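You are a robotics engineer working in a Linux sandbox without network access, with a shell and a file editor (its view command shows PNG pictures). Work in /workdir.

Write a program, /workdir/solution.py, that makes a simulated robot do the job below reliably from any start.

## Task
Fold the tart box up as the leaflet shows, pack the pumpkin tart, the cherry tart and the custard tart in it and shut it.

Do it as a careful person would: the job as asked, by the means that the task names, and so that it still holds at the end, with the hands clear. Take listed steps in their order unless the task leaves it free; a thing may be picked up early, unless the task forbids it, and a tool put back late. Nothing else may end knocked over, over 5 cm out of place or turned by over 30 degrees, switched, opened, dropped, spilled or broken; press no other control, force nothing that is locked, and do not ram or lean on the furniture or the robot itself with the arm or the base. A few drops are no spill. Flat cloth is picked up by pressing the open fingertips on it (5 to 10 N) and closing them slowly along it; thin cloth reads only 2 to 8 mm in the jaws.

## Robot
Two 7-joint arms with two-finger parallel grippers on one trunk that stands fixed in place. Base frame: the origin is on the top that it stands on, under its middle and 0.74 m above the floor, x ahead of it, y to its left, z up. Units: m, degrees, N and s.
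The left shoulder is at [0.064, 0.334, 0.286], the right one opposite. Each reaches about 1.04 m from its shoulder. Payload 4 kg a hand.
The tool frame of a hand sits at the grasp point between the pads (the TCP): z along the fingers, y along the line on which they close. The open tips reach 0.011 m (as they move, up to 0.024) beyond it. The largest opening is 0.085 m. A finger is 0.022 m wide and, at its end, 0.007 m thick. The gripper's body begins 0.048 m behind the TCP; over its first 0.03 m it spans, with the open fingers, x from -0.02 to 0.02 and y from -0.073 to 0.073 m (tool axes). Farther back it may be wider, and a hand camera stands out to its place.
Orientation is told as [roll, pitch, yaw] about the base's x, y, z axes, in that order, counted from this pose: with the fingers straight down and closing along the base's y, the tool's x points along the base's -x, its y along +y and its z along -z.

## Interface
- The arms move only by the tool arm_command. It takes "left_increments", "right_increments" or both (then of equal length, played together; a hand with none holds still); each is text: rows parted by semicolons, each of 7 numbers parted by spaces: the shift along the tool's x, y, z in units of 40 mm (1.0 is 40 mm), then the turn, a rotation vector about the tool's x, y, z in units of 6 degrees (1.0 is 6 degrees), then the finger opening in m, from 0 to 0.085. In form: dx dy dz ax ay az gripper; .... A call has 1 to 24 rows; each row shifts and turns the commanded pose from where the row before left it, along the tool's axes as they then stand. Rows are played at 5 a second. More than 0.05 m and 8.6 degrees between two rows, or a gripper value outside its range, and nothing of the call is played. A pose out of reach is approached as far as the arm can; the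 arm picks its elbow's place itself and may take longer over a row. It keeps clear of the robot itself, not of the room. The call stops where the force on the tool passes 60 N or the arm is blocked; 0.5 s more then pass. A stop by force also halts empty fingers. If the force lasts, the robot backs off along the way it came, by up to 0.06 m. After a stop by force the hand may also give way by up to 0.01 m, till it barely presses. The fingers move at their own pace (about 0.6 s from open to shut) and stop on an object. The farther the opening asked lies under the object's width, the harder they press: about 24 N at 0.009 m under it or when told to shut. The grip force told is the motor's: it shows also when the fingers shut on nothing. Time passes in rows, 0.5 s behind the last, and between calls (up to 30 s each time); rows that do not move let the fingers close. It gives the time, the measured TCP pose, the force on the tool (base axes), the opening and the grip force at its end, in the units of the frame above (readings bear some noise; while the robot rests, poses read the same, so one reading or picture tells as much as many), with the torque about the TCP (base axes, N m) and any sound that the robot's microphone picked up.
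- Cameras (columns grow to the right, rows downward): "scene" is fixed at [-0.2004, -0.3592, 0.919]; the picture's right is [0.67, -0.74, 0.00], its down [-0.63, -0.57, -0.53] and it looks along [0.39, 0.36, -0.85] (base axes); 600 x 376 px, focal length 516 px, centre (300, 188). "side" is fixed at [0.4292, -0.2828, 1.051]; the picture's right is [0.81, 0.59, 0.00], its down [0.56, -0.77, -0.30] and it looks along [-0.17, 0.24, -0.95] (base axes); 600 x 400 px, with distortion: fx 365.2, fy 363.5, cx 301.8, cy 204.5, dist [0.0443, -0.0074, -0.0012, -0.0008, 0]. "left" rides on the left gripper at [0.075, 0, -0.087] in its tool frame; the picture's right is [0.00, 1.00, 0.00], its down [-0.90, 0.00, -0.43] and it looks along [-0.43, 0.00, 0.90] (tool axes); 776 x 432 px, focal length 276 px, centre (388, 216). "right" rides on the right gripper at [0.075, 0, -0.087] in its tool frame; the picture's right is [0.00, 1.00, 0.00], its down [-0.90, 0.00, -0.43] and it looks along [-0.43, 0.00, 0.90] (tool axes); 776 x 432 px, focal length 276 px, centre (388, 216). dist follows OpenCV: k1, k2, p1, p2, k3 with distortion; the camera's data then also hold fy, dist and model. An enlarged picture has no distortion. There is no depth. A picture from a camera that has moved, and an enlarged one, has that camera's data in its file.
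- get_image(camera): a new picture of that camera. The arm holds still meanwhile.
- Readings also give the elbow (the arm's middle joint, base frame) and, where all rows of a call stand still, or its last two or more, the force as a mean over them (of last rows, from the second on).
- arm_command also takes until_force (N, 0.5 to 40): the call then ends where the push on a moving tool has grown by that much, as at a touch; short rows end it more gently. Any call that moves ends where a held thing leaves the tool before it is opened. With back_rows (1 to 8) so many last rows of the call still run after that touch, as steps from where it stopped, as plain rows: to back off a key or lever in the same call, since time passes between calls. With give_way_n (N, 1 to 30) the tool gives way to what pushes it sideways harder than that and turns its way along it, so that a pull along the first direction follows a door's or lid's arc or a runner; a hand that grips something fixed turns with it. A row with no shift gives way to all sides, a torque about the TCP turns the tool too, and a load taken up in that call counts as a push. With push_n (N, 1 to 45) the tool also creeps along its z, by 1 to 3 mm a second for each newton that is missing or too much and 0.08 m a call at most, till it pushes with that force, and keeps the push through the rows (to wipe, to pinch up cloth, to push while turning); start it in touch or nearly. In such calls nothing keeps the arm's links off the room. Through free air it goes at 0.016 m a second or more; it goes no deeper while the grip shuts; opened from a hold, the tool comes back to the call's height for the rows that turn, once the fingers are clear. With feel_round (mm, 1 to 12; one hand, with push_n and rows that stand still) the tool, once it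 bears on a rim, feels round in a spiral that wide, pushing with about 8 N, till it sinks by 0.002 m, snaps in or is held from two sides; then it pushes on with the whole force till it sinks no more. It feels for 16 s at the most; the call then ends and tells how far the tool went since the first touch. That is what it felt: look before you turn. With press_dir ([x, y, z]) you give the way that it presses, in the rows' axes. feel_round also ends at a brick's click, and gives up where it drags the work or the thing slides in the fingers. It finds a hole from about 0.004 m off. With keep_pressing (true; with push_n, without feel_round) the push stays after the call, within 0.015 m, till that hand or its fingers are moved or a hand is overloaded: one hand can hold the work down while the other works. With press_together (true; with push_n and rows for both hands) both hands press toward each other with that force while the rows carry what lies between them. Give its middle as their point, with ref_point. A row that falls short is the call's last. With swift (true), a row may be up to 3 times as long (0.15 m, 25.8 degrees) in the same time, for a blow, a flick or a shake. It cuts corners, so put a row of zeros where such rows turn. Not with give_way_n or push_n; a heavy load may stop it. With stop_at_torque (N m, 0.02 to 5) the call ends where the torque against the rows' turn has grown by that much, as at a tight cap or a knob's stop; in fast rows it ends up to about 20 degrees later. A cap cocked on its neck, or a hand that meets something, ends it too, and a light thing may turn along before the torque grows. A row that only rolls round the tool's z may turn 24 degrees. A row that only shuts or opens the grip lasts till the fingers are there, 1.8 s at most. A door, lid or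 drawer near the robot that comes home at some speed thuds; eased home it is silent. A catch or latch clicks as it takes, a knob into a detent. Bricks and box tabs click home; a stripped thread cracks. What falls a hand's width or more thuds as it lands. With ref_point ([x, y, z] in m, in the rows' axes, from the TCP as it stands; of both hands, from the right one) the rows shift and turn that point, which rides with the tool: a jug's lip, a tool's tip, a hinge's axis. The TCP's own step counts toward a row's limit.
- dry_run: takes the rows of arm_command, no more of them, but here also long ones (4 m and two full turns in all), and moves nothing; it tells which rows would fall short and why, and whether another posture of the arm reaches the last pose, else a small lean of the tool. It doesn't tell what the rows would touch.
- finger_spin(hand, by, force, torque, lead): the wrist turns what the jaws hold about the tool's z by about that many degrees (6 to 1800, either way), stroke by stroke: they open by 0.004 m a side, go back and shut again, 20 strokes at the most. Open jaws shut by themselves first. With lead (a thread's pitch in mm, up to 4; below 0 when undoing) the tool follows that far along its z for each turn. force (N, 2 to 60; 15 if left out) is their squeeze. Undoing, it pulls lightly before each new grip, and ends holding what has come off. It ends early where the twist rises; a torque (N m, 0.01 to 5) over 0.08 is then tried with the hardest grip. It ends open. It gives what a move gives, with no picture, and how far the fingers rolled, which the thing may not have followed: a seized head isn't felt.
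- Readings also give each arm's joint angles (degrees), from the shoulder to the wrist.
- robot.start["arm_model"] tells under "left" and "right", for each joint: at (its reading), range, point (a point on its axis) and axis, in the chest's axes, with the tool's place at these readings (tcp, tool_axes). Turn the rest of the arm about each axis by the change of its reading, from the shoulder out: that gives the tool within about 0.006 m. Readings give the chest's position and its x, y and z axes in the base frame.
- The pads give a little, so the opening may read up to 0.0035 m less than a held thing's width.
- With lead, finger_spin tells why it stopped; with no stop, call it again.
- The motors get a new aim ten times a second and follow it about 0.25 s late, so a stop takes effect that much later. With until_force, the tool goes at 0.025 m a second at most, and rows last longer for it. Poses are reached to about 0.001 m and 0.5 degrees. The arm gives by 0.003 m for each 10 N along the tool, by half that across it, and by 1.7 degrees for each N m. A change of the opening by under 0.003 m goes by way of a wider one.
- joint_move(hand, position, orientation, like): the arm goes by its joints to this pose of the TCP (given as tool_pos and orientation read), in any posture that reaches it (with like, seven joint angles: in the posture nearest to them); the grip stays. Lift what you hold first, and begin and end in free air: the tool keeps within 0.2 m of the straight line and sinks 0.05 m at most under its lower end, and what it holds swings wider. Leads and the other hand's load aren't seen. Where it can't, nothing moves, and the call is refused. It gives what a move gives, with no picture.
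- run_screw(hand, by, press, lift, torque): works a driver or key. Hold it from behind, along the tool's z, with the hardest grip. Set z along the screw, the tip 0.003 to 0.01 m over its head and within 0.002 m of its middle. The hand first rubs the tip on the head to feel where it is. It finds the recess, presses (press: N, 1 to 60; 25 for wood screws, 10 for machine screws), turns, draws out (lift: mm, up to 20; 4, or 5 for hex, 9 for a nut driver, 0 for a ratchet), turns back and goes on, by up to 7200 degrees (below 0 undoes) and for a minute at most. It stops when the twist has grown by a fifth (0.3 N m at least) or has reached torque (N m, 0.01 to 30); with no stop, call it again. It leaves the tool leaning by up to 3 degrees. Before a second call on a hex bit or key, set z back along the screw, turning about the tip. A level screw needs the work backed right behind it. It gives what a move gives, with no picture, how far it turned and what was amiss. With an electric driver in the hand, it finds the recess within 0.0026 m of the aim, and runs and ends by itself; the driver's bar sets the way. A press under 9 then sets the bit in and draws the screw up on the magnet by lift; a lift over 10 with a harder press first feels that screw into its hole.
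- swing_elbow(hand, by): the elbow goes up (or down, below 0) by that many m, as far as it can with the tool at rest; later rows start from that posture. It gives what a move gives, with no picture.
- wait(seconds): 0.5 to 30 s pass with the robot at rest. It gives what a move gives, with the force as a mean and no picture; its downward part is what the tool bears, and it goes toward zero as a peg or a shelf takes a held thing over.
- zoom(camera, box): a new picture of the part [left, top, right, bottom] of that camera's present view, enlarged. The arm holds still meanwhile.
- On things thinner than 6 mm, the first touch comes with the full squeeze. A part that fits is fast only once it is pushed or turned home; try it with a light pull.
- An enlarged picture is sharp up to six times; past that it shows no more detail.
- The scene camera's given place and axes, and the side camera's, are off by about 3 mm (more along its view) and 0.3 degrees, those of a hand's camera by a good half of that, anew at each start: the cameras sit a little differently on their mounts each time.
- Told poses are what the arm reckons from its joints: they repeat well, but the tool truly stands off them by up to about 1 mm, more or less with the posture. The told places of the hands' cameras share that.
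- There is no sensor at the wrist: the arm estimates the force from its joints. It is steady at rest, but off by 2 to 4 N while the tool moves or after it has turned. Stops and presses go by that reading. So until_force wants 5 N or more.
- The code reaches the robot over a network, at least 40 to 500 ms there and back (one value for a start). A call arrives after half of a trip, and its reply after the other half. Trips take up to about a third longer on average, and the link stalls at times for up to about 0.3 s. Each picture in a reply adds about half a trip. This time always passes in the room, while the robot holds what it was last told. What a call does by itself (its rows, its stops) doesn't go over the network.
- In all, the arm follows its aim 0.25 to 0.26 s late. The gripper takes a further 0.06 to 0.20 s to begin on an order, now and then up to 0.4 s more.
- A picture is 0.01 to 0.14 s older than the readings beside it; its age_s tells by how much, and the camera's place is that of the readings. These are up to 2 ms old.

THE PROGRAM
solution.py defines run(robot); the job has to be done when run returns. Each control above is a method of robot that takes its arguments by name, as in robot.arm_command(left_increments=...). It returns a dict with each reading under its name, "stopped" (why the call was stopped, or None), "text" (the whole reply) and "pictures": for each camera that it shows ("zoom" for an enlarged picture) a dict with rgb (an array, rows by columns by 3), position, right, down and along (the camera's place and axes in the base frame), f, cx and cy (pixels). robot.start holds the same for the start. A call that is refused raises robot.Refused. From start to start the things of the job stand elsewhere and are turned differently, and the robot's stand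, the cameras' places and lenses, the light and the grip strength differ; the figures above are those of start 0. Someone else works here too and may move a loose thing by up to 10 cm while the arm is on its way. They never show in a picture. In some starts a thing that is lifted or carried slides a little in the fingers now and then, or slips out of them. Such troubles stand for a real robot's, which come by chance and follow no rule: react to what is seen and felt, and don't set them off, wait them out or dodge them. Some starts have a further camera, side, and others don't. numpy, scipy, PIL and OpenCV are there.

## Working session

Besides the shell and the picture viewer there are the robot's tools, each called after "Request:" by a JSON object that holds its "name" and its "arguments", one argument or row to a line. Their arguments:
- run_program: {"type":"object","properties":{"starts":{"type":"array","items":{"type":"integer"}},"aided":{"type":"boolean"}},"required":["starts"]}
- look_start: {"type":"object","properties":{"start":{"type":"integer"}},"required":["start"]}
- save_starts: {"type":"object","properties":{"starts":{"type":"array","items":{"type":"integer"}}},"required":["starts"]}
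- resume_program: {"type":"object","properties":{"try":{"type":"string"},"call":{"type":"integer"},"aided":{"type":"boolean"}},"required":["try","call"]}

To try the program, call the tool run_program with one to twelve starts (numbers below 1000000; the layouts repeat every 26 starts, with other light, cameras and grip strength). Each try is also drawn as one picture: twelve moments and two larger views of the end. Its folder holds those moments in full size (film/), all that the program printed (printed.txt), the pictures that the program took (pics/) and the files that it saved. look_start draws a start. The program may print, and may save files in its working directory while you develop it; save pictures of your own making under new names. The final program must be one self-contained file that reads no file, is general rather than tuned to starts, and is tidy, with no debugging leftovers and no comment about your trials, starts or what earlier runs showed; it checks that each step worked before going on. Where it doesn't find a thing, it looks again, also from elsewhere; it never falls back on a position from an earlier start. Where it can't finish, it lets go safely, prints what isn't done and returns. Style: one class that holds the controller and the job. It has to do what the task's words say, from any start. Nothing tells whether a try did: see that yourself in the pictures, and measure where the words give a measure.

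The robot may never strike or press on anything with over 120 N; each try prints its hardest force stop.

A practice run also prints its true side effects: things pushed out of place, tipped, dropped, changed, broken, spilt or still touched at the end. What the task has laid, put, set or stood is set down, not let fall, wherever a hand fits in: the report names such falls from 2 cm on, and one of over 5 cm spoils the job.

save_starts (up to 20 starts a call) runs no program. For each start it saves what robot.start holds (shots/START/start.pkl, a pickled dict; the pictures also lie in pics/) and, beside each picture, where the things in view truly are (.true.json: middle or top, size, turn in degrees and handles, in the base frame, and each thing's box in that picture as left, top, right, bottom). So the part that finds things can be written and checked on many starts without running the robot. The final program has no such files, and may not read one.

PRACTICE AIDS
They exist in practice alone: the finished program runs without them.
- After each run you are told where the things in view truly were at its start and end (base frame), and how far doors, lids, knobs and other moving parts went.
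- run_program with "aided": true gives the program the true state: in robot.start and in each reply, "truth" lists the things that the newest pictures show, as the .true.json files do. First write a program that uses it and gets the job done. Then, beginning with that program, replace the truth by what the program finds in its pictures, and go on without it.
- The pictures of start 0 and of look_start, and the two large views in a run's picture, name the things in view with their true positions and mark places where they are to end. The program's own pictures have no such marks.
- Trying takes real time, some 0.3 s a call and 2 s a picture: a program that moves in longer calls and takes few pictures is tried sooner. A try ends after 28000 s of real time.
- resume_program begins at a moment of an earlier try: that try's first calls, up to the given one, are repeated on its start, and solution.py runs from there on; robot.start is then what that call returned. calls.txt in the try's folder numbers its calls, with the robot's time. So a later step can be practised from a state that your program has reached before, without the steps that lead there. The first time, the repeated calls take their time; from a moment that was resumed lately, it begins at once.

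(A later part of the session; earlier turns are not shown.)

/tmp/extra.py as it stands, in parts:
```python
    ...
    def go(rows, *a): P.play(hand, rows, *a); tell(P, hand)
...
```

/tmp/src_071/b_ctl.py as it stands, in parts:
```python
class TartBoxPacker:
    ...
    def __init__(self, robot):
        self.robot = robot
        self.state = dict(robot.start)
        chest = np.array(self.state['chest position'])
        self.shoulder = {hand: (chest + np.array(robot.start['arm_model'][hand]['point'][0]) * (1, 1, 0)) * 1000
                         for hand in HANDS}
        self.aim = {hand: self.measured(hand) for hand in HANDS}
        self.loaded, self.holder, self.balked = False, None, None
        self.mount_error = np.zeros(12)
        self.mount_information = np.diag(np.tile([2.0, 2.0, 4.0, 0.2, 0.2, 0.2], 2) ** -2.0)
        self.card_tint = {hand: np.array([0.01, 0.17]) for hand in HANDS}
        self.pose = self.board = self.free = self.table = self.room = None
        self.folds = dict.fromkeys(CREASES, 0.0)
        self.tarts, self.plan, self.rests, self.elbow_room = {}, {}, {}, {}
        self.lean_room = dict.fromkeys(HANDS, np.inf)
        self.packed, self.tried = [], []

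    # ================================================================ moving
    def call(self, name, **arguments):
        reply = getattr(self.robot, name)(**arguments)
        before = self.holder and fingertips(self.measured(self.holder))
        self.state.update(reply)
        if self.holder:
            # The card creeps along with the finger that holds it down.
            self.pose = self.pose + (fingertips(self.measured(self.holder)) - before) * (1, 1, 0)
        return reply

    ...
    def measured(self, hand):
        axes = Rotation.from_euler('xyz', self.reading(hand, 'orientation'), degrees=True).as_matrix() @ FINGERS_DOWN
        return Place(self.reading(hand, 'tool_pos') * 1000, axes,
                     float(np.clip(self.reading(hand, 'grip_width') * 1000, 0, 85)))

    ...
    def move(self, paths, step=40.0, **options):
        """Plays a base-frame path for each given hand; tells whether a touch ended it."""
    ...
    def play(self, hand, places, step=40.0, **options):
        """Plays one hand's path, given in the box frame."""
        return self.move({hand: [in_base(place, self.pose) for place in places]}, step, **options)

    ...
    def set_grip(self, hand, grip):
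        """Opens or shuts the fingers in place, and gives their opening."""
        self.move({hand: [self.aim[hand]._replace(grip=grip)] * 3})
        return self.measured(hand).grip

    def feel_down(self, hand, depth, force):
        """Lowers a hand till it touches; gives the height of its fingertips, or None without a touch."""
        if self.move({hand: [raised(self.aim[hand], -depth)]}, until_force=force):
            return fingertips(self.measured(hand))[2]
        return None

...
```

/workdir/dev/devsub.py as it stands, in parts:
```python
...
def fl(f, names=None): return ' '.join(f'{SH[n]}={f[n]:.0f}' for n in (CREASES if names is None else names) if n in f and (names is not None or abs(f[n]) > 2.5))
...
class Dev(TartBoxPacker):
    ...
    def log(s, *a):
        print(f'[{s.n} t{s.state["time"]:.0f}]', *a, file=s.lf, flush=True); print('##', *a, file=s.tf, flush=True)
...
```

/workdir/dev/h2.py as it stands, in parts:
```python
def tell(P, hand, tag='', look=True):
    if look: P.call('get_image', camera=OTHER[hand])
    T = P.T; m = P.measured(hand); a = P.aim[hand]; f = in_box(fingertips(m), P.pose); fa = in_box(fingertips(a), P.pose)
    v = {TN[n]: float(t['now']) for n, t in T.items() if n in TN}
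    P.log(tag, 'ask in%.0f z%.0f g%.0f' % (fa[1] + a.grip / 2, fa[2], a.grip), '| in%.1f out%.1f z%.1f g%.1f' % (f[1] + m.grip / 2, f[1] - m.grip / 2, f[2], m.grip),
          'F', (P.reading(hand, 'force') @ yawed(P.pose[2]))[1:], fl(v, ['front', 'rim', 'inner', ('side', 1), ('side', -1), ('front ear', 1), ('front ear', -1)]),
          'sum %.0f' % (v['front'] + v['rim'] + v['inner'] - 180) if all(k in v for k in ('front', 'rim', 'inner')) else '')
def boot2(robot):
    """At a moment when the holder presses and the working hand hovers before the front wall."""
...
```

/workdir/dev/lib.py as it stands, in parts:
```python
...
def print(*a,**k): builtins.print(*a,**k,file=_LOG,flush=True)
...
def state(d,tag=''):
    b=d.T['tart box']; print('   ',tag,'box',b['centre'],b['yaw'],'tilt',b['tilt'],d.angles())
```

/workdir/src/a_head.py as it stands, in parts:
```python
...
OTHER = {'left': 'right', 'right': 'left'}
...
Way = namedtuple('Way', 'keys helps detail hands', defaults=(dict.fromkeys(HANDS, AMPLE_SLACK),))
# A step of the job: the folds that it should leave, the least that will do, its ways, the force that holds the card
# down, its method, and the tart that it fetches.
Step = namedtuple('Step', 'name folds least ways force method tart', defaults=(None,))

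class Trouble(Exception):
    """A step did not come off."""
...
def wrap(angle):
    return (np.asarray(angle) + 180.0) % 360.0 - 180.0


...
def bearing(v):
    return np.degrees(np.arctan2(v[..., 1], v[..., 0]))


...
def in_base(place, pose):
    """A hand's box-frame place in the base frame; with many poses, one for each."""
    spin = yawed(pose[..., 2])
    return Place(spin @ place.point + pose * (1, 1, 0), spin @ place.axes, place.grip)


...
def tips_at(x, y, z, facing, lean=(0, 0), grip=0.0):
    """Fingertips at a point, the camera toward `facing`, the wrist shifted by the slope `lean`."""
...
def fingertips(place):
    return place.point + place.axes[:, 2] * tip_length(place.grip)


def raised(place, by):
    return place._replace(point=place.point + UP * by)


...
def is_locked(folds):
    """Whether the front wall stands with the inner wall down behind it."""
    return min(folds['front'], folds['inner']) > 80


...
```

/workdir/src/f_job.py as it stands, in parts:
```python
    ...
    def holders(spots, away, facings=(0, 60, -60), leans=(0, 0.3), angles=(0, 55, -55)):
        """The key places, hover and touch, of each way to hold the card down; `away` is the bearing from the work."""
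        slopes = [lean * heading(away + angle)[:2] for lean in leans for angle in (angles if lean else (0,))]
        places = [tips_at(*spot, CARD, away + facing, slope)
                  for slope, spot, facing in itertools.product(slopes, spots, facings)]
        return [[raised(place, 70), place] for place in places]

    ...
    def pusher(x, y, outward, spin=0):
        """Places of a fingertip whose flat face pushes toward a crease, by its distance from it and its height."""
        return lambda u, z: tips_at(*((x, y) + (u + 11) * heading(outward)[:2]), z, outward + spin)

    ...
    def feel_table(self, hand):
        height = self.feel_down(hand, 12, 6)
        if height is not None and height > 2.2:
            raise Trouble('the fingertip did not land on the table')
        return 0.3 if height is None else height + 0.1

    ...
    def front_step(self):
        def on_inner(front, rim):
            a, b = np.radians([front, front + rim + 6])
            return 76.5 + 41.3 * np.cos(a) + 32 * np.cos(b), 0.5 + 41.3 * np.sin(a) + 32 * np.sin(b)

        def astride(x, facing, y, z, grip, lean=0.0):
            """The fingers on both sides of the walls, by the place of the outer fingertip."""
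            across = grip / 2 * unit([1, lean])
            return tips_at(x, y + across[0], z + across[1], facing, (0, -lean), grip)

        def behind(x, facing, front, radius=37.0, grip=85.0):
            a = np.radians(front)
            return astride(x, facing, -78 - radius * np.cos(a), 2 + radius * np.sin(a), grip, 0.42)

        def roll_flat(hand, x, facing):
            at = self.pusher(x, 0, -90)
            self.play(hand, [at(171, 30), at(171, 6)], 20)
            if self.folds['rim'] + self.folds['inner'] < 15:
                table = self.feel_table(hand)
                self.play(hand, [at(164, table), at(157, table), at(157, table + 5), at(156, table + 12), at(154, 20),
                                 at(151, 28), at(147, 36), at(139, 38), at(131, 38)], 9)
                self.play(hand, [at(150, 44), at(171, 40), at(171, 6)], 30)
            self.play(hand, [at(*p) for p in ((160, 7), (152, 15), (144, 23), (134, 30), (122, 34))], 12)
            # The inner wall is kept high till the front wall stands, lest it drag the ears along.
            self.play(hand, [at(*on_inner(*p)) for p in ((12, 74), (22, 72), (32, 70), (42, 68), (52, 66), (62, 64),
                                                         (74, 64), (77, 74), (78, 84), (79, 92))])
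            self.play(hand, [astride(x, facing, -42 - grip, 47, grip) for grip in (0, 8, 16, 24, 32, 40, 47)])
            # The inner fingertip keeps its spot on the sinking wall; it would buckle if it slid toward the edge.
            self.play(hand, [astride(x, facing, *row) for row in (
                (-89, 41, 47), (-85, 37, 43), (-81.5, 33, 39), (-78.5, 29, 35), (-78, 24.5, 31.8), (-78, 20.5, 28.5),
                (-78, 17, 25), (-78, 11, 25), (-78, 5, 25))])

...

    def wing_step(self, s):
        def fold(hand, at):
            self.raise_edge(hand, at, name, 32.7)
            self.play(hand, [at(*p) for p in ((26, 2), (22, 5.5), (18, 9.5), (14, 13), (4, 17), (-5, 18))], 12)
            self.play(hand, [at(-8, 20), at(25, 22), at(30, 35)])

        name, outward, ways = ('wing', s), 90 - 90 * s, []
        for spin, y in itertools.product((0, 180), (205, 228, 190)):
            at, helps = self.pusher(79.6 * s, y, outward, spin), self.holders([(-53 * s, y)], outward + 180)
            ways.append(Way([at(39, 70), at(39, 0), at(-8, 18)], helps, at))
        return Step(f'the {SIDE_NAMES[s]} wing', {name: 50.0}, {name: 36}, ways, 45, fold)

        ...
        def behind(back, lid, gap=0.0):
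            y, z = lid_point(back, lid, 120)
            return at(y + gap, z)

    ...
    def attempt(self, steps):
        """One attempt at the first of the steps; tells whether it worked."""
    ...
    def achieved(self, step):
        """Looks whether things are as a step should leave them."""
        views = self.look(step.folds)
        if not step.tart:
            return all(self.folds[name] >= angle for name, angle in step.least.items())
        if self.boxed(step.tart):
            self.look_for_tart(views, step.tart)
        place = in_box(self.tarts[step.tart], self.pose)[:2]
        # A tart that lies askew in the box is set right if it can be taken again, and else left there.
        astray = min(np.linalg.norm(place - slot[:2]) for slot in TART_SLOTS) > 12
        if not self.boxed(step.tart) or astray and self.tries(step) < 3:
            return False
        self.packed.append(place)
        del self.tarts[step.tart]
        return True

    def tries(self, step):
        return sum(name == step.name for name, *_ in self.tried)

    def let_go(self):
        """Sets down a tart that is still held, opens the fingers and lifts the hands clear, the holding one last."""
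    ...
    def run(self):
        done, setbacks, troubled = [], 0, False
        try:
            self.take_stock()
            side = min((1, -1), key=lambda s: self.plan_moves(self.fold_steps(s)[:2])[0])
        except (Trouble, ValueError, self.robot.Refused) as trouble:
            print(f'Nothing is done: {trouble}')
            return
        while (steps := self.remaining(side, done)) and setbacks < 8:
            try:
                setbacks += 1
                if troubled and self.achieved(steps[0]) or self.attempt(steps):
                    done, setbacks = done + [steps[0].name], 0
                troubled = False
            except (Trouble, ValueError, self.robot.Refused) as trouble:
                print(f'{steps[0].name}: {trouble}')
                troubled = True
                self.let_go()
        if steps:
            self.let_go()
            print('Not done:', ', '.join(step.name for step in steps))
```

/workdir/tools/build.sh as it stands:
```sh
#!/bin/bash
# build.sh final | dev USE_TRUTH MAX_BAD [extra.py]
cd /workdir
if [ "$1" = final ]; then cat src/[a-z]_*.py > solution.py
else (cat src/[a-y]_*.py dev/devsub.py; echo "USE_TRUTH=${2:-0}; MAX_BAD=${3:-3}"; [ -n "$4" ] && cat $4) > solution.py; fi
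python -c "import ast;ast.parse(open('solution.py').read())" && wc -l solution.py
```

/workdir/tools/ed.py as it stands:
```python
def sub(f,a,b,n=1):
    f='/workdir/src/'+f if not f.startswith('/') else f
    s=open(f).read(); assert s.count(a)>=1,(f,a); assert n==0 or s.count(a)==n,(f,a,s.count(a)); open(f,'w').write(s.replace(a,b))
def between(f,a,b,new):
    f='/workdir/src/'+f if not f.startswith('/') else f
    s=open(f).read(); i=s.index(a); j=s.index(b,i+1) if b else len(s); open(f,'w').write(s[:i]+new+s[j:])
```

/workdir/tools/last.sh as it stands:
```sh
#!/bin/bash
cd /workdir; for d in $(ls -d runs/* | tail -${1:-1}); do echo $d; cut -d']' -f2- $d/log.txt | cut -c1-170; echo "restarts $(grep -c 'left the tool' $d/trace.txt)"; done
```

```bash
cd /workdir/tools; cp -r ../src /tmp/src_084; cat > e1.py <<'E'
from ed import *
between('f_job.py', "        def roll_flat(hand, x, facing):", "    def wing_step", '''        def sinking(x, facing):
            # The inner fingertip keeps its spot on the sinking wall, which would buckle if it slid toward the edge.
            return [astride(x, facing, *row) for row in ((-78.5, 29, 35), (-78, 24.5, 31.8), (-78, 20.5, 28.5),
                                                         (-78, 17, 25), (-78, 11, 25), (-78, 5, 25))]

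        def roll_flat(hand, x, facing):
            at = self.pusher(x, 0, -90)
            self.play(hand, [at(171, 30), at(171, 6)], 20)
            if self.folds['rim'] + self.folds['inner'] < 15:
                table = self.feel_table(hand)
                self.play(hand, [at(164, table), at(157, table), at(157, table + 5), at(156, table + 12), at(154, 20),
                                 at(151, 28), at(147, 36), at(139, 38), at(131, 38)], 9)
                self.play(hand, [at(150, 44), at(171, 40), at(171, 6)], 30)
            self.play(hand, [at(*p) for p in ((160, 7), (152, 15), (144, 23), (134, 30), (122, 34))], 12)
            # The inner wall is kept high till the front wall stands, lest it drag the ears along.
            self.play(hand, [at(*on_inner(*p)) for p in ((12, 74), (22, 72), (32, 70), (42, 68), (52, 66), (62, 64),
                                                         (74, 64), (77, 74), (78, 84), (79, 92))])
            self.play(hand, [astride(x, facing, -42 - grip, 47, grip) for grip in (0, 8, 16, 24, 32, 40, 47)])
            self.play(hand, [astride(x, facing, *row) for row in ((-89, 41, 47), (-85, 37, 43), (-81.5, 33, 39))]
                      + sinking(x, facing))

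        def roll_curled(hand, x, facing):
            # Pressing the back ears down stands the side walls upright, and the front ears sink out of the way.
            if not 25 < (self.feel_down(OTHER[hand], 50, 6) or 0) < 39:
                raise Trouble('the fingers did not land on the back ears')
            self.move({OTHER[hand]: [raised(self.aim[OTHER[hand]], 0.5)]})
            self.holder = OTHER[hand]
            # The outer finger pushes the front wall upright, and the lean keeps the inner one above the inner wall.
            self.play(hand, [behind(x, facing, start, 56), *[behind(x, facing, front, 37, grip) for front, grip in zip(
                np.linspace(start, 90, 9), np.linspace(85, 57, 9))]], 20)
            self.play(hand, [astride(x, facing, -78, *row) for row in (
                (40, 51, 0.42), (40, 45, 0.42), (40, 39, 0.42), (38, 39, 0.28), (36, 35, 0.14), (33, 35))])
            self.play(hand, sinking(x, facing))

        def fold(hand, detail):
            x, facing = detail
            if standing:
                self.play(hand, [astride(x, facing, -88, 5, 30)], 15)
            else:
                (roll_curled if curled else roll_flat)(hand, x, facing)
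            self.play(hand, [astride(x, facing, -79, 5, 20)]
                      + [tips_at(x, y, 5, facing, grip=15)._replace(grip=0) for y in (-72, -74, -74, -72)])
            if self.measured(hand).grip > 12:
                raise Trouble('the inner wall did not go down')
            self.set_grip(hand, 30)
            self.play(hand, [tips_at(x, -72, 58, facing, grip=30), *[tips_at(x, -73, 54, facing)] * 4])
            if self.measured(hand).grip > 1.5:
                raise Trouble('the front wall sprang open')
            self.feel_down(hand, 19, 25 + 10 * standing)

        standing, curled = is_locked(self.folds), self.folds['rim'] + self.folds['inner'] > 75
        start, ways = np.clip(self.folds['front'] - 15, 8, 35), []
        for s, facing in itertools.product((1, -1), (0, 180)):
            x, at = -10 * s, self.pusher(-10 * s, 0, -90)
            if standing:
                keys, helps = [astride(x, facing, -88, 75, 30)], ()
            elif curled:
                keys = [raised(behind(x, facing, start, 56), 65), behind(x, facing, start, 56),
                        behind(x, facing, 90, 37, 57)]
                helps = [[tips_at(0, 71, z, way, grip=85) for z in (72, 31)] for way in (90, -90)]
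            else:
                keys, helps = [at(171, 70), at(171, 0), at(49, 46)], self.holders([(25 * s, 50)], 90, leans=(0.2, 0.35))
            keys += [astride(x, facing, -78, 36, 40), astride(x, facing, -78, 10, 12)]
            ways.append(Way(keys, helps, (x, facing)))
        return Step('the front wall', {'front': 89.0, 'rim': 82.0, 'inner': 97.0}, {'front': 83, 'inner': 80}, ways,
                    0 if curled else 45, fold, clicks=2)

''')
sub('a_head.py', """# down, its method, and the tart that it fetches.
Step = namedtuple('Step', 'name folds least ways force method tart', defaults=(None,))""",
"""# down, its method, the tart that it fetches, and the number of tabs that must have clicked home.
Step = namedtuple('Step', 'name folds least ways force method tart clicks', defaults=(None, 0))""")
sub('b_ctl.py', "        self.packed, self.tried = [], []\n", "        self.packed, self.tried, self.clicks = [], [], 0\n")
sub('b_ctl.py', "        self.state.update(reply)\n", "        self.state.update(reply)\n        self.clicks += reply['text'].count('click')\n")
sub('f_job.py', "            return all(self.folds[name] >= angle for name, angle in step.least.items())\n",
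"""            fast = self.clicks >= step.clicks or self.tries(step) > 5
            return fast and all(self.folds[name] >= angle for name, angle in step.least.items())
""")
between('f_job.py', "            try:\n                setbacks += 1", None, '''            try:
                worked = self.achieved(steps[0]) if troubled else self.attempt(steps)
                done, setbacks = (done + [steps[0].name], 0) if worked else (done, setbacks + (not troubled))
                troubled = False
            except (Trouble, ValueError, self.robot.Refused) as trouble:
                print(f'{steps[0].name}: {trouble}')
                setbacks, troubled = setbacks + 1, True
                self.let_go()
        if steps:
            self.let_go()
            print('Not done:', ', '.join(step.name for step in steps))
        elif self.clicks < 2:
            print('The tabs of the inner wall were not heard to click home.')


''')
E
python e1.py; cd ..; tail -c 300 /tmp/src_084/f_job.py | cat -A | tail -4; cat src/z_run.py
cat > dev/h5.py <<'E'
def run(robot):
    P, hand, detail = boot2(robot); P.log(hand, detail, fl(P.folds)); x, facing = detail; other = OTHER[hand]
    P.room_slack = lambda place: 99.0; play = P.play
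    def played(hand, places, *a, **k):
        r = play(hand, places, *a, **k); tell(P, hand); return r
    try:
        step = P.front_step(); way = [w for w in step.ways if w.detail == (x, facing)][0]
        P.move({other: [raised(P.aim[other], 75)]})
        keys = max(way.helps, key=lambda k: -abs(wrap(bearing(P.aim[other].axes[:, 0]) - bearing(in_base(k[0], P.pose).axes[:, 0]))))
        P.play(other, [keys[0]], 20); P.play(hand, [way.keys[0]], 20); P.play = played
        step.method(hand, detail); tell(P, hand, 'end'); P.log('clicks', P.clicks)
    except Trouble as e: P.log('TROUBLE', e)
E
sed -i '/^OFF = /,$d' dev/h2.py.tmp 2>/dev/null; sed '/^OFF = /,$d' dev/h2.py > dev/h6.py; cat dev/h5.py >> dev/h6.py; tools/build.sh dev 0 3 dev/h6.py
```

```text
                self.let_go()$
        if steps:$
            self.let_go()$
            print('Not done:', ', '.join(step.name for step in steps))$
def run(robot):
    TartBoxPacker(robot).run()
1943 solution.py
```

Request:
{"name": "resume_program", "arguments": {
  "try": "071_start164",
  "call": 242,
  "aided": true
}}

```text
start 164: the program ran to its end; ended at 439 s after 24 calls; force stops 0; side effects: tart box front is still touched; tart box inner is still touched; tart box right back ear is still touched; tart box left back ear is still touched; picture: runs/085_start164/film.png
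truly, at the start (base frame, m): tart box middle [0.186, -0.139, 0.002], turned 154.0 degrees; pumpkin tart middle [0.188, 0.093, 0.019], turned -3.0 degrees; tart box inside top [0.185, -0.14, 0.003], turned 154.0 degrees; cherry tart middle [0.193, 0.179, 0.019], turned -3.0 degrees; custard tart middle [0.197, 0.265, 0.019], turned -3.0 degrees; tart box left front ear middle [0.323, -0.095, 0.002], turned to -0.0 degrees (shut 90.0, open 0.0); tart box inner wall middle [0.248, -0.009, 0.002], turned to 0.0 degrees (shut 90.0, open 0.0); tart box wall top middle [0.238, -0.03, 0.002], turned to -0.0 degrees (shut 90.0, open 0.0); tart box front wall middle [0.228, -0.051, 0.002], turned to -0.0 degrees (shut 90.0, open 0.0); tart box leaflet middle [0.552, -0.243, 0.133], turned -80.0 degrees; tart board middle [0.193, 0.179, 0.005], turned -3.0 degrees; tart box left side middle [0.28, -0.184, 0.002], turned to 0.0 degrees (shut 90.0, open 0.0); tart box right front ear middle [0.134, -0.004, 0.002], turned to -0.0 degrees (shut 90.0, open 0.0); tart box left back ear middle [0.238, -0.271, 0.002], turned to 0.0 degrees (shut 90.0, open 0.0); tart box right side middle [0.091, -0.093, 0.002], turned to 0.0 degrees (shut 90.0, open 0.0); tart box back wall middle [0.143, -0.227, 0.002], turned to -0.0 degrees (shut 90.0, open 0.0)
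truly, at the end (base frame, m): tart box middle [0.274, -0.148, 0.017], turned 174.0 degrees; pumpkin tart middle [0.188, 0.093, 0.019], turned -3.0 degrees; tart box inside top [0.274, -0.15, 0.018], turned 174.0 degrees; cherry tart middle [0.193, 0.179, 0.019], turned -3.0 degrees; custard tart middle [0.197, 0.265, 0.019], turned -3.0 degrees; tart box wall top middle [0.28, -0.084, 0.073], turned to 52.5 degrees (shut 90.0, open 0.0); tart box inner wall middle [0.28, -0.086, 0.054], turned to 120.1 degrees (shut 90.0, open 0.0); tart box front wall middle [0.281, -0.077, 0.052], turned to 90.2 degrees (shut 90.0, open 0.0); tart box back wall middle [0.265, -0.243, 0.002], turned to 10.0 degrees (shut 90.0, open 0.0); tart box left front ear middle [0.338, -0.086, 0.05], turned to 89.7 degrees (shut 90.0, open 0.0); tart box right back ear middle [0.206, -0.221, 0.022], turned to 79.5 degrees (shut 90.0, open 0.0); tart box left back ear middle [0.326, -0.232, 0.022], turned to 83.9 degrees (shut 90.0, open 0.0); tart box right front ear middle [0.223, -0.074, 0.05], turned to 89.7 degrees (shut 90.0, open 0.0); tart box right side middle [0.19, -0.144, 0.037], turned to 90.6 degrees (shut 90.0, open 0.0); tart box left side middle [0.357, -0.16, 0.037], turned to 91.4 degrees (shut 90.0, open 0.0); tart box lid middle [0.256, -0.335, 0.002], turned to 0.9 degrees (shut 90.0, open 0.0)
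truly, parts that move: tart box left front ear turns from 90 (shut) to 0 (open) degrees: -0 at the start, -0 to 89.7 on the way, 89.7 at the end; tart box inner wall turns from 90 (shut) to 0 (open) degrees: 0 at the start, 0 to 120.1 on the way, 120.1 at the end; tart box wall top turns from 90 (shut) to 0 (open) degrees: -0 at the start, -0 to 69.7 on the way, 52.5 at the end; tart box front wall turns from 90 (shut) to 0 (open) degrees: -0 at the start, -0 to 90.2 on the way, 90.2 at the end; tart box left side turns from 90 (shut) to 0 (open) degrees: 0 at the start, 0 to 92.2 on the way, 91.4 at the end; tart box right front ear turns from 90 (shut) to 0 (open) degrees: -0 at the start, -0 to 89.7 on the way, 89.7 at the end; tart box left back ear turns from 90 (shut) to 0 (open) degrees: 0 at the start, 0 to 107.8 on the way, 83.9 at the end; tart box right side turns from 90 (shut) to 0 (open) degrees: 0 at the start, 0 to 92.1 on the way, 90.6 at the end
```

```bash
cd /workdir; tools/last.sh 1; grep "feel_down" $(ls -d runs/* | tail -1)/trace.txt | cut -c1-150
```

```text
runs/085_start164
 left (np.float64(-10.0), 180) s+=81 s-=82 fe+=87 fe-=88 be+=92 be-=93 front=47 rim=44 inner=59
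  ask in-23 z50 g57 | in-23.9 out-81.1 z49.8 g57.2 F [-1.4 -1.1] front=75 rim=44 inner=59 s+=91 s-=91 fe+=89 fe-=89 sum -2
  ask in-43 z33 g35 | in-40.3 out-75.5 z35.7 g35.2 F [0.5 5.2] front=73 rim=51 inner=74 s+=92 s-=92 fe+=89 fe-=89 sum 18
  ask in-53 z5 g25 | in-52.5 out-78.1 z5.4 g25.6 F [1.7 2.9] front=88 rim=68 inner=97 s+=92 s-=92 fe+=90 fe-=90 sum 73
  ask in-72 z5 g0 | in-69.3 out-78.5 z4.5 g9.2 F [-1.1  0.8] front=90 rim=70 inner=110 s+=92 s-=92 fe+=90 fe-=90 sum 90
  ask in-74 z54 g0 | in-69.8 out-81.4 z51.8 g11.6 F [-1.6 -3.4] front=90 rim=52 inner=120 s+=91 s-=91 fe+=90 fe-=90 sum 83
 TROUBLE the front wall sprang open
restarts 1
11 t424 feel_down<roll_curled r [ 3.1 66.5 31.2] F[-1.5 -0.4  2.6] g85.0 el43 q-14 stopped in row 2 (right hand): the force on the tool changed by as 
```

```bash
cd /workdir; sed -i 's/raised(self.aim\[OTHER\[hand\]\], 0.5)/raised(self.aim[OTHER[hand]], 3)/' src/f_job.py; tools/build.sh dev 0 3 dev/h6.py
```

```text
1943 solution.py
```

Request:
{"name": "resume_program", "arguments": {
  "try": "071_start164",
  "call": 242,
  "aided": true
}}

```text
start 164: the program ran to its end; ended at 435 s after 21 calls; force stops 0; side effects: tart box front is still touched; tart box roll is still touched; tart box inner is still touched; picture: runs/086_start164/film.png
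truly, at the start (base frame, m): tart box middle [0.186, -0.139, 0.002], turned 154.0 degrees; pumpkin tart middle [0.188, 0.093, 0.019], turned -3.0 degrees; tart box inside top [0.185, -0.14, 0.003], turned 154.0 degrees; cherry tart middle [0.193, 0.179, 0.019], turned -3.0 degrees; custard tart middle [0.197, 0.265, 0.019], turned -3.0 degrees; tart box left front ear middle [0.323, -0.095, 0.002], turned to -0.0 degrees (shut 90.0, open 0.0); tart box inner wall middle [0.248, -0.009, 0.002], turned to 0.0 degrees (shut 90.0, open 0.0); tart box wall top middle [0.238, -0.03, 0.002], turned to -0.0 degrees (shut 90.0, open 0.0); tart box front wall middle [0.228, -0.051, 0.002], turned to -0.0 degrees (shut 90.0, open 0.0); tart box leaflet middle [0.552, -0.243, 0.133], turned -80.0 degrees; tart board middle [0.193, 0.179, 0.005], turned -3.0 degrees; tart box left side middle [0.28, -0.184, 0.002], turned to 0.0 degrees (shut 90.0, open 0.0); tart box right front ear middle [0.134, -0.004, 0.002], turned to -0.0 degrees (shut 90.0, open 0.0); tart box left back ear middle [0.238, -0.271, 0.002], turned to 0.0 degrees (shut 90.0, open 0.0); tart box right side middle [0.091, -0.093, 0.002], turned to 0.0 degrees (shut 90.0, open 0.0); tart box back wall middle [0.143, -0.227, 0.002], turned to -0.0 degrees (shut 90.0, open 0.0)
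truly, at the end (base frame, m): tart box middle [0.274, -0.188, 0.002], turned 174.0 degrees; pumpkin tart middle [0.188, 0.093, 0.019], turned -3.0 degrees; tart box inside top [0.274, -0.189, 0.003], turned 174.0 degrees; cherry tart middle [0.193, 0.179, 0.019], turned -3.0 degrees; custard tart middle [0.197, 0.265, 0.019], turned -3.0 degrees; tart box wall top middle [0.285, -0.083, 0.035], turned to 44.3 degrees (shut 90.0, open 0.0); tart box inner wall middle [0.284, -0.09, 0.057], turned to 17.1 degrees (shut 90.0, open 0.0); tart box front wall middle [0.283, -0.097, 0.016], turned to 46.7 degrees (shut 90.0, open 0.0); tart box left front ear middle [0.343, -0.12, 0.025], turned to 87.2 degrees (shut 90.0, open 0.0); tart box right back ear middle [0.203, -0.253, 0.026], turned to 91.7 degrees (shut 90.0, open 0.0); tart box right front ear middle [0.22, -0.107, 0.026], turned to 86.3 degrees (shut 90.0, open 0.0); tart box back wall middle [0.265, -0.284, 0.002], turned to -0.5 degrees (shut 90.0, open 0.0); tart box left back ear middle [0.331, -0.265, 0.026], turned to 93.2 degrees (shut 90.0, open 0.0); tart box right side middle [0.188, -0.179, 0.022], turned to 81.2 degrees (shut 90.0, open 0.0); tart box left side middle [0.361, -0.196, 0.022], turned to 81.7 degrees (shut 90.0, open 0.0); tart box lid middle [0.256, -0.376, 0.002], turned to 0.1 degrees (shut 90.0, open 0.0)
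truly, parts that move: tart box left front ear turns from 90 (shut) to 0 (open) degrees: -0 at the start, -0 to 87.6 on the way, 87.2 at the end; tart box inner wall turns from 90 (shut) to 0 (open) degrees: 0 at the start, 0 to 59.2 on the way, 17.1 at the end; tart box wall top turns from 90 (shut) to 0 (open) degrees: -0 at the start, -0 to 44.5 on the way, 44.3 at the end; tart box front wall turns from 90 (shut) to 0 (open) degrees: -0 at the start, -0 to 50.9 on the way, 46.7 at the end; tart box left side turns from 90 (shut) to 0 (open) degrees: 0 at the start, 0 to 84.8 on the way, 81.7 at the end; tart box right front ear turns from 90 (shut) to 0 (open) degrees: -0 at the start, -0 to 86.8 on the way, 86.3 at the end; tart box left back ear turns from 90 (shut) to 0 (open) degrees: 0 at the start, 0 to 93.7 on the way, 93.2 at the end; tart box right side turns from 90 (shut) to 0 (open) degrees: 0 at the start, 0 to 83.9 on the way, 81.2 at the end
```

```bash
cd /workdir; tools/last.sh 1; grep "feel_down" $(ls -d runs/* | tail -1)/trace.txt | cut -c1-150
```

```text
runs/086_start164
 left (np.float64(-10.0), 180) s+=81 s-=82 fe+=87 fe-=88 be+=92 be-=93 front=47 rim=44 inner=59
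  ask in-23 z50 g57 | in-23.7 out-80.9 z50.1 g57.2 F [-0.   1.3] front=51 rim=44 inner=59 s+=81 s-=82 fe+=87 fe-=87 sum -26
  ask in-43 z33 g35 | in-42.2 out-77.4 z33.7 g35.2 F [0.2 1.1] front=40 rim=44 inner=59 s+=81 s-=82 fe+=86 fe-=87 sum -37
  ask in-53 z5 g25 | in-51.8 out-77.8 z8.0 g26.0 F [-0.9  6.9] front=35 rim=39 inner=52 s+=81 s-=82 fe+=86 fe-=87 sum -54
  ask in-72 z5 g0 | in-59.1 out-74.3 z15.0 g15.2 F [ 0.8 17.2] front=47 rim=44 inner=17 s+=81 s-=82 fe+=86 fe-=87 sum -72
 TROUBLE the inner wall did not go down
restarts 1
11 t424 feel_down<roll_curled r [ 3.7 66.9 36.8] F[-1.1 -0.   2.3] g85.0 el48 q-17 stopped in row 2 (right hand): the force on the tool changed by as 
```

```bash
cd /workdir/tools; cat > e1.py <<'E'
from ed import *
between('f_job.py', "            if not 25 < (self.feel_down(OTHER[hand], 50, 6)", "            # The outer finger pushes the front", '''            helper, hover = OTHER[hand], self.aim[OTHER[hand]]
            self.move({helper: [raised(hover, z - fingertips(hover)[2]) for z in (44, 39, 35, 32, 30, 28.5)]})
            self.holder = helper
''')
sub('f_job.py', "            self.play(hand, sinking(x, facing))\n", '''            self.play(hand, sinking(x, facing)[:4] + [astride(x, facing, -79, 17, 20)]
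                      + [tips_at(x, -73, 17, facing, grip=15)._replace(grip=4)] * 4)
            # The pinching fingers slide down and draw the tabs into their slots, once the side walls are let go.
            self.move({helper: [hover]}, 15)
            self.play(hand, [tips_at(x, -73, 5, facing, grip=4)], 3)
''')
E
python e1.py; cd ..; tools/build.sh dev 0 3 dev/h6.py
```

```text
1946 solution.py
```

Request:
{"name": "resume_program", "arguments": {
  "try": "071_start164",
  "call": 242,
  "aided": true
}}

```text
start 164: the program ran to its end; ended at 439 s after 26 calls; force stops 0; side effects: tart box front is still touched; tart box inner is still touched; tart box right back ear is still touched; tart box left back ear is still touched; picture: runs/087_start164/film.png
truly, at the start (base frame, m): tart box middle [0.186, -0.139, 0.002], turned 154.0 degrees; pumpkin tart middle [0.188, 0.093, 0.019], turned -3.0 degrees; tart box inside top [0.185, -0.14, 0.003], turned 154.0 degrees; cherry tart middle [0.193, 0.179, 0.019], turned -3.0 degrees; custard tart middle [0.197, 0.265, 0.019], turned -3.0 degrees; tart box left front ear middle [0.323, -0.095, 0.002], turned to -0.0 degrees (shut 90.0, open 0.0); tart box inner wall middle [0.248, -0.009, 0.002], turned to 0.0 degrees (shut 90.0, open 0.0); tart box wall top middle [0.238, -0.03, 0.002], turned to -0.0 degrees (shut 90.0, open 0.0); tart box front wall middle [0.228, -0.051, 0.002], turned to -0.0 degrees (shut 90.0, open 0.0); tart box leaflet middle [0.552, -0.243, 0.133], turned -80.0 degrees; tart board middle [0.193, 0.179, 0.005], turned -3.0 degrees; tart box left side middle [0.28, -0.184, 0.002], turned to 0.0 degrees (shut 90.0, open 0.0); tart box right front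 ear middle [0.134, -0.004, 0.002], turned to -0.0 degrees (shut 90.0, open 0.0); tart box left back ear middle [0.238, -0.271, 0.002], turned to 0.0 degrees (shut 90.0, open 0.0); tart box right side middle [0.091, -0.093, 0.002], turned to 0.0 degrees (shut 90.0, open 0.0); tart box back wall middle [0.143, -0.227, 0.002], turned to -0.0 degrees (shut 90.0, open 0.0)
truly, at the end (base frame, m): tart box middle [0.273, -0.152, 0.036], turned 174.0 degrees; pumpkin tart middle [0.188, 0.093, 0.019], turned -3.0 degrees; tart box inside top [0.273, -0.153, 0.038], turned 174.0 degrees; cherry tart middle [0.193, 0.179, 0.019], turned -3.0 degrees; custard tart middle [0.197, 0.265, 0.019], turned -3.0 degrees; tart box inner wall middle [0.28, -0.087, 0.07], turned to 112.9 degrees (shut 90.0, open 0.0); tart box front wall middle [0.28, -0.079, 0.068], turned to 89.9 degrees (shut 90.0, open 0.0); tart box wall top middle [0.28, -0.085, 0.089], turned to 64.6 degrees (shut 90.0, open 0.0); tart box left front ear middle [0.339, -0.088, 0.068], turned to 89.5 degrees (shut 90.0, open 0.0); tart box back wall middle [0.264, -0.247, 0.022], turned to 1.2 degrees (shut 90.0, open 0.0); tart box right back ear middle [0.205, -0.221, 0.047], turned to 89.8 degrees (shut 90.0, open 0.0); tart box left back ear middle [0.327, -0.232, 0.047], turned to 91.2 degrees (shut 90.0, open 0.0); tart box right front ear middle [0.221, -0.077, 0.068], turned to 89.5 degrees (shut 90.0, open 0.0); tart box left side middle [0.358, -0.163, 0.057], turned to 87.7 degrees (shut 90.0, open 0.0); tart box right side middle [0.189, -0.146, 0.057], turned to 87.7 degrees (shut 90.0, open 0.0); tart box lid middle [0.255, -0.338, 0.012], turned to 1.3 degrees (shut 90.0, open 0.0)
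truly, parts that move: tart box left front ear turns from 90 (shut) to 0 (open) degrees: -0 at the start, -0 to 89.7 on the way, 89.5 at the end; tart box inner wall turns from 90 (shut) to 0 (open) degrees: 0 at the start, 0 to 113.1 on the way, 112.9 at the end; tart box wall top turns from 90 (shut) to 0 (open) degrees: -0 at the start, -0 to 69.7 on the way, 64.6 at the end; tart box front wall turns from 90 (shut) to 0 (open) degrees: -0 at the start, -0 to 90.3 on the way, 89.9 at the end; tart box left side turns from 90 (shut) to 0 (open) degrees: 0 at the start, 0 to 92.3 on the way, 87.7 at the end; tart box right front ear turns from 90 (shut) to 0 (open) degrees: -0 at the start, -0 to 89.7 on the way, 89.5 at the end; tart box left back ear turns from 90 (shut) to 0 (open) degrees: 0 at the start, 0 to 93.2 on the way, 91.2 at the end; tart box right side turns from 90 (shut) to 0 (open) degrees: 0 at the start, 0 to 92.3 on the way, 87.7 at the end
```

```bash
cd /workdir; tools/last.sh 1; grep "roll_curled r" $(ls -d runs/* | tail -1)/trace.txt | cut -c1-150
```

```text
runs/087_start164
 left (np.float64(-10.0), 180) s+=81 s-=82 fe+=87 fe-=88 be+=92 be-=93 front=47 rim=44 inner=59
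  ask in-24 z50 g57 | in-24.3 out-81.5 z50.0 g57.2 F [-3.7 -0.1] front=87 rim=44 inner=59 s+=92 s-=92 fe+=90 fe-=90 sum 11
  ask in-43 z33 g35 | in-42.9 out-78.5 z34.2 g35.6 F [-2.6  2.6] front=89 rim=50 inner=64 s+=92 s-=92 fe+=90 fe-=90 sum 23
  ask in-71 z17 g4 | in-68.3 out-77.5 z18.3 g9.2 F [2.3 3. ] front=90 rim=67 inner=113 s+=92 s-=92 fe+=90 fe-=90 sum 90
  ask in-71 z5 g4 | in-68.7 out-77.9 z18.2 g9.2 F [-5.2 27.4] front=90 rim=67 inner=113 s+=92 s-=92 fe+=90 fe-=90 sum 90
  ask in-72 z5 g0 | in-67.8 out-77.0 z4.9 g9.2 F [-0.9 -0.6] front=90 rim=70 inner=110 s+=88 s-=88 fe+=90 fe-=90 sum 90
  ask in-73 z54 g0 | in-69.0 out-81.8 z51.6 g12.8 F [-1.5 -6.9] front=90 rim=64 inner=113 s+=88 s-=88 fe+=90 fe-=90 sum 87
 TROUBLE the front wall sprang open
restarts 0
19 t432 straighten<roll_curled r [ 2.1 66.  57.1] F[ 0.5 -0.1 -1.6] g85.0 el59 q-24 right hand out of reach, approached as far as the arm can: row 1
```

```bash
cd /workdir; for d in runs/07[3-9]*; do echo $d; tail -5 $d/log.txt | cut -d']' -f2- | cut -c1-150; done | head -32; grep -B12 "click" runs/053_start7/trace.txt | grep "##" | cut -c1-140
```

```text
runs/073_start164
  ask in-53.0 z5.0 g25.0 | in-53.2 out-78.8 z9.7 g25.6 F [-1.6  4.1] front=89 rim=97 inner=55 s+=90 fe+=90 fe-=90 sum 61
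  ask in-71.9 z5.2 g0.0 | in-68.7 out-77.9 z9.9 g9.2 F [-6.2 10.1] front=90 rim=71 inner=109 s+=88 fe+=90 fe-=90 sum 90
  ask in-72.9 z54.0 g0.0 | in-72.7 out-72.7 z55.8 g0.0 F [ 1.4 -0.4] front=89 rim=77 inner=102 s+=88 fe+=90 fe-=90 sum 88
 heard heard: click, click
  ask in-72.9 z35.0 g0.0 | in-71.5 out-71.5 z42.7 g0.0 F [-3.3 12. ] front=91 rim=82 inner=97 s+=89 fe+=91 fe-=91 sum 90
runs/074_start164
  ask in-53 z5 g25 | in-53.4 out-77.8 z8.7 g24.4 F [-0.3  5.9] front=90 rim=97 inner=57 s+=90 s-=90 fe+=91 fe-=91 sum 65
  ask in-72 z5 g0 | in-69.0 out-78.2 z9.3 g9.2 F [-3.8  7.8] front=90 rim=72 inner=108 s+=88 s-=88 fe+=90 fe-=90 sum 90
  ask in-73 z54 g0 | in-72.5 out-72.5 z53.6 g0.0 F [0.5 1.1] front=90 rim=75 inner=103 s+=88 s-=88 fe+=90 fe-=90 sum 88
 heard heard: click, click
 end ask in-73 z35 g0 | in-71.2 out-71.2 z42.6 g0.0 F [-2.9 13.5] front=91 rim=82 inner=97 s+=89 s-=89 fe+=91 fe-=91 sum 90
runs/075_start164
  ask in-42 z47 g47 | in-42.3 out-89.1 z47.6 g46.8 F [0.8 1.5] front=23 rim=36 inner=52 s+=81 s-=82 fe+=87 fe-=88 sum -68
  ask in-53 z5 g25 | in-53.1 out-78.3 z5.5 g25.2 F [0.1 2.4] front=12 rim=48 inner=71 s+=81 s-=82 fe+=87 fe-=88 sum -49
  ask in-72 z5 g0 | in-71.5 out-71.5 z6.0 g0.0 F [-0.8  1.5] front=19 rim=50 inner=70 s+=81 s-=82 fe+=87 fe-=88 sum -42
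  ask in-73 z54 g0 | in-73.4 out-73.4 z54.0 g0.0 F [-0.   0.7] front=24 rim=39 inner=54 s+=81 s-=82 fe+=87 fe-=88 sum -64
 end ask in-73 z35 g0 | in-73.1 out-73.1 z35.2 g0.0 F [ 0.6 -0.6] front=24 rim=39 inner=54 s+=81 s-=82 fe+=87 fe-=88 sum -64
runs/076_start164
  ask in-23 z50 g57 | in-23.0 out-80.6 z50.3 g57.6 F [-2.7 -0.6] front=88 rim=43 inner=59 s+=81 s-=82 fe+=92 fe-=91 sum 10
  ask in-43 z33 g35 | in-43.1 out-78.3 z35.1 g35.2 F [-3.1  3.5] front=90 rim=45 inner=67 s+=82 s-=82 fe+=94 fe-=94 sum 22
  ask in-53 z5 g25 | in-51.1 out-77.9 z20.0 g26.8 F [-8.7 27.3] front=91 rim=41 inner=101 s+=84 s-=84 fe+=92 fe-=92 sum 53
  ask in-72 z5 g0 | in-62.1 out-78.5 z14.1 g16.4 F [-3.6 14.3] front=89 rim=52 inner=113 s+=86 s-=86 fe+=90 fe-=90 sum 75
 TROUBLE the inner wall did not go down
runs/077_start164
  ask in-59 z44 g20 | in-59.2 out-79.2 z44.3 g20.0 F [-1.8 -0.5] front=88 rim=42 inner=58 s+=81 s-=82 fe+=91 fe-=91 sum 8
  ask in-58 z36 g20 | in-56.6 out-77.0 z40.3 g20.4 F [-0.8  7.2] front=91 rim=43 inner=70 s+=82 s-=82 fe+=95 fe-=95 sum 24
  ask in-58 z5 g20 | in-53.0 out-79.4 z31.5 g26.4 F [-12.8  51.4] front=91 rim=40 inner=99 s+=84 s-=84 fe+=93 fe-=93 sum 50
  ask in-72 z5 g0 | in-64.6 out-78.2 z27.6 g13.6 F [-12.1  43.8] front=91 rim=52 inner=110 s+=86 s-=86 fe+=91 fe-=91 sum 73
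 TROUBLE the inner wall did not go down
runs/078_start164
  ask in-42 z47 g47 | in-41.9 out-88.7 z47.2 g46.8 F [-0.8  0.8] front=27 rim=16 inner=38 s+=81 s-=82 fe+=87 fe-=88 sum -98
##  [ -10.2 -133.    34.1] F [ 0.3 -0.2 -0.5] g0.0 front=48 rim=45 inner=34 s+=81 fe+=87 fe-=86 [-0.3  0.4 -0.1]
##  [ -9.9 -63.6  46. ] F [ 1.7  0.3 10.2] g0.0 front=74 rim=57 inner=50 s+=83 fe+=87 fe-=90 [-0.3  0.5 -0.1]
##  [-10.5 -72.2  47.1] F [0.2 5.  2.5] g40.5 front=72 rim=59 inner=47 s+=83 fe+=86 fe-=88 [-0.3  0.6 -0.1]
##  [ -9.7 -62.3   4.7] F [-0.4  0.7  3.3] g35.5 front=87 rim=78 inner=63 s+=88 fe+=89 fe-=89 [-0.3  0.8 -0.1]
##  [-10.  -73.1   3.1] F [ 1.3 -3.2  0.6] g9.1 front=90 rim=70 inner=110 s+=88 fe+=90 fe-=90 [-0.3  0.2 -0.1]
##  [-10.3 -72.8  53.9] F [ 1.1 -0.9  0. ] g0.0 front=90 rim=71 inner=108 s+=88 fe+=90 fe-=90 [-0.8  0.1 -0.1]
## heard heard: click, click | stopped in row 1 (left hand): the forc
```

```bash
cd /workdir/tools; cat > e1.py <<'E'
from ed import *
between('f_job.py', "            self.play(hand, sinking(x, facing)[:4] +", "        def fold(hand, detail):", '''            self.play(hand, sinking(x, facing)[:4] + [astride(x, facing, -78, 17, 18), astride(x, facing, -78, 24, 18)])
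            # Fingers that slide down the walls lightly draw the tabs into their slots.
            self.move({helper: [raised(self.aim[helper], 3.5)]})
            self.play(hand, [astride(x, facing, -78, 24, 12)] + [tips_at(x, -73.3, z, facing, grip=8) for z in (24, 24, 5)], 2)

''')
E
python e1.py; cd ..; tools/build.sh dev 0 3 dev/h6.py
```

```text
1945 solution.py
```

Request:
{"name": "resume_program", "arguments": {
  "try": "071_start164",
  "call": 242,
  "aided": true
}}

```text
start 164: the program ran to its end; ended at 441 s after 26 calls; force stops 0; side effects: tart box front is still touched; tart box inner is still touched; tart box right back ear is still touched; tart box left back ear is still touched; picture: runs/088_start164/film.png
truly, at the start (base frame, m): tart box middle [0.186, -0.139, 0.002], turned 154.0 degrees; pumpkin tart middle [0.188, 0.093, 0.019], turned -3.0 degrees; tart box inside top [0.185, -0.14, 0.003], turned 154.0 degrees; cherry tart middle [0.193, 0.179, 0.019], turned -3.0 degrees; custard tart middle [0.197, 0.265, 0.019], turned -3.0 degrees; tart box left front ear middle [0.323, -0.095, 0.002], turned to -0.0 degrees (shut 90.0, open 0.0); tart box inner wall middle [0.248, -0.009, 0.002], turned to 0.0 degrees (shut 90.0, open 0.0); tart box wall top middle [0.238, -0.03, 0.002], turned to -0.0 degrees (shut 90.0, open 0.0); tart box front wall middle [0.228, -0.051, 0.002], turned to -0.0 degrees (shut 90.0, open 0.0); tart box leaflet middle [0.552, -0.243, 0.133], turned -80.0 degrees; tart board middle [0.193, 0.179, 0.005], turned -3.0 degrees; tart box left side middle [0.28, -0.184, 0.002], turned to 0.0 degrees (shut 90.0, open 0.0); tart box right front ear middle [0.134, -0.004, 0.002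], turned to -0.0 degrees (shut 90.0, open 0.0); tart box left back ear middle [0.238, -0.271, 0.002], turned to 0.0 degrees (shut 90.0, open 0.0); tart box right side middle [0.091, -0.093, 0.002], turned to 0.0 degrees (shut 90.0, open 0.0); tart box back wall middle [0.143, -0.227, 0.002], turned to -0.0 degrees (shut 90.0, open 0.0)
truly, at the end (base frame, m): tart box middle [0.272, -0.151, 0.012], turned 174.0 degrees; pumpkin tart middle [0.188, 0.093, 0.019], turned -3.0 degrees; tart box inside top [0.272, -0.153, 0.013], turned 174.0 degrees; cherry tart middle [0.193, 0.179, 0.019], turned -3.0 degrees; custard tart middle [0.197, 0.265, 0.019], turned -3.0 degrees; tart box wall top middle [0.279, -0.084, 0.064], turned to 46.6 degrees (shut 90.0, open 0.0); tart box inner wall middle [0.278, -0.087, 0.046], turned to 125.4 degrees (shut 90.0, open 0.0); tart box front wall middle [0.279, -0.078, 0.042], turned to 90.7 degrees (shut 90.0, open 0.0); tart box back wall middle [0.262, -0.247, 0.002], turned to 7.6 degrees (shut 90.0, open 0.0); tart box right back ear middle [0.204, -0.22, 0.022], turned to 88.6 degrees (shut 90.0, open 0.0); tart box left front ear middle [0.337, -0.087, 0.042], turned to 90.0 degrees (shut 90.0, open 0.0); tart box left back ear middle [0.325, -0.232, 0.022], turned to 89.0 degrees (shut 90.0, open 0.0); tart box right front ear middle [0.221, -0.076, 0.041], turned to 90.1 degrees (shut 90.0, open 0.0); tart box right side middle [0.188, -0.145, 0.032], turned to 91.3 degrees (shut 90.0, open 0.0); tart box left side middle [0.355, -0.162, 0.032], turned to 90.3 degrees (shut 90.0, open 0.0); tart box lid middle [0.253, -0.338, 0.002], turned to 0.0 degrees (shut 90.0, open 0.0)
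truly, parts that move: tart box left front ear turns from 90 (shut) to 0 (open) degrees: -0 at the start, -0 to 90 on the way, 90 at the end; tart box inner wall turns from 90 (shut) to 0 (open) degrees: 0 at the start, 0 to 125.4 on the way, 125.4 at the end; tart box wall top turns from 90 (shut) to 0 (open) degrees: -0 at the start, -0 to 69.9 on the way, 46.6 at the end; tart box front wall turns from 90 (shut) to 0 (open) degrees: -0 at the start, -0 to 90.7 on the way, 90.7 at the end; tart box left side turns from 90 (shut) to 0 (open) degrees: 0 at the start, 0 to 92.2 on the way, 90.3 at the end; tart box right front ear turns from 90 (shut) to 0 (open) degrees: -0 at the start, -0 to 90.1 on the way, 90.1 at the end; tart box left back ear turns from 90 (shut) to 0 (open) degrees: 0 at the start, 0 to 94.8 on the way, 89 at the end; tart box right side turns from 90 (shut) to 0 (open) degrees: 0 at the start, 0 to 92.3 on the way, 91.3 at the end
```

```bash
cd /workdir; tools/last.sh 1; grep "roll_curled r" $(ls -d runs/* | tail -1)/trace.txt | cut -c1-150
```

```text
runs/088_start164
 left (np.float64(-10.0), 180) s+=81 s-=82 fe+=87 fe-=88 be+=92 be-=93 front=47 rim=44 inner=59
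  ask in-23 z50 g57 | in-24.1 out-81.3 z50.0 g57.2 F [-3.7  0.2] front=87 rim=44 inner=59 s+=92 s-=92 fe+=90 fe-=90 sum 10
  ask in-43 z33 g35 | in-42.5 out-78.1 z34.1 g35.6 F [-1.7  2.3] front=89 rim=50 inner=64 s+=92 s-=92 fe+=90 fe-=90 sum 23
  ask in-60 z24 g18 | in-59.5 out-77.5 z24.2 g18.0 F [-0.8 -0.6] front=88 rim=65 inner=93 s+=92 s-=91 fe+=90 fe-=90 sum 66
  ask in-69 z5 g8 | in-67.6 out-76.8 z20.5 g9.2 F [-7.4 32.6] front=90 rim=70 inner=110 s+=89 s-=89 fe+=90 fe-=90 sum 90
  ask in-72 z5 g0 | in-66.3 out-75.5 z7.0 g9.2 F [1.2 6.7] front=90 rim=69 inner=111 s+=90 s-=89 fe+=90 fe-=90 sum 90
  ask in-73 z54 g0 | in-67.8 out-77.0 z53.6 g9.2 F [-0.2 -2.1] front=91 rim=47 inner=125 s+=91 s-=90 fe+=90 fe-=90 sum 83
 TROUBLE the front wall sprang open
restarts 1
```

```bash
cd /workdir/tools; cat > e1.py <<'E'
from ed import *
between('f_job.py', "            self.play(hand, [astride(x, facing, -78, 24, 12)]", "        def fold(hand, detail):", '''            self.play(hand, [astride(x, facing, -78, 24, 14.5)] + [tips_at(x, -73.3, z, facing, grip=10.5) for z in (24, 24, 18)], 2)
            self.play(hand, [tips_at(x, -73.3, 12, facing, grip=10.5)], 2)
            self.play(hand, [tips_at(x, -73.3, 5, facing, grip=10.5)], 2)

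''')
E
python e1.py; cd ..; tools/build.sh dev 0 3 dev/h6.py
```

```text
1947 solution.py
```

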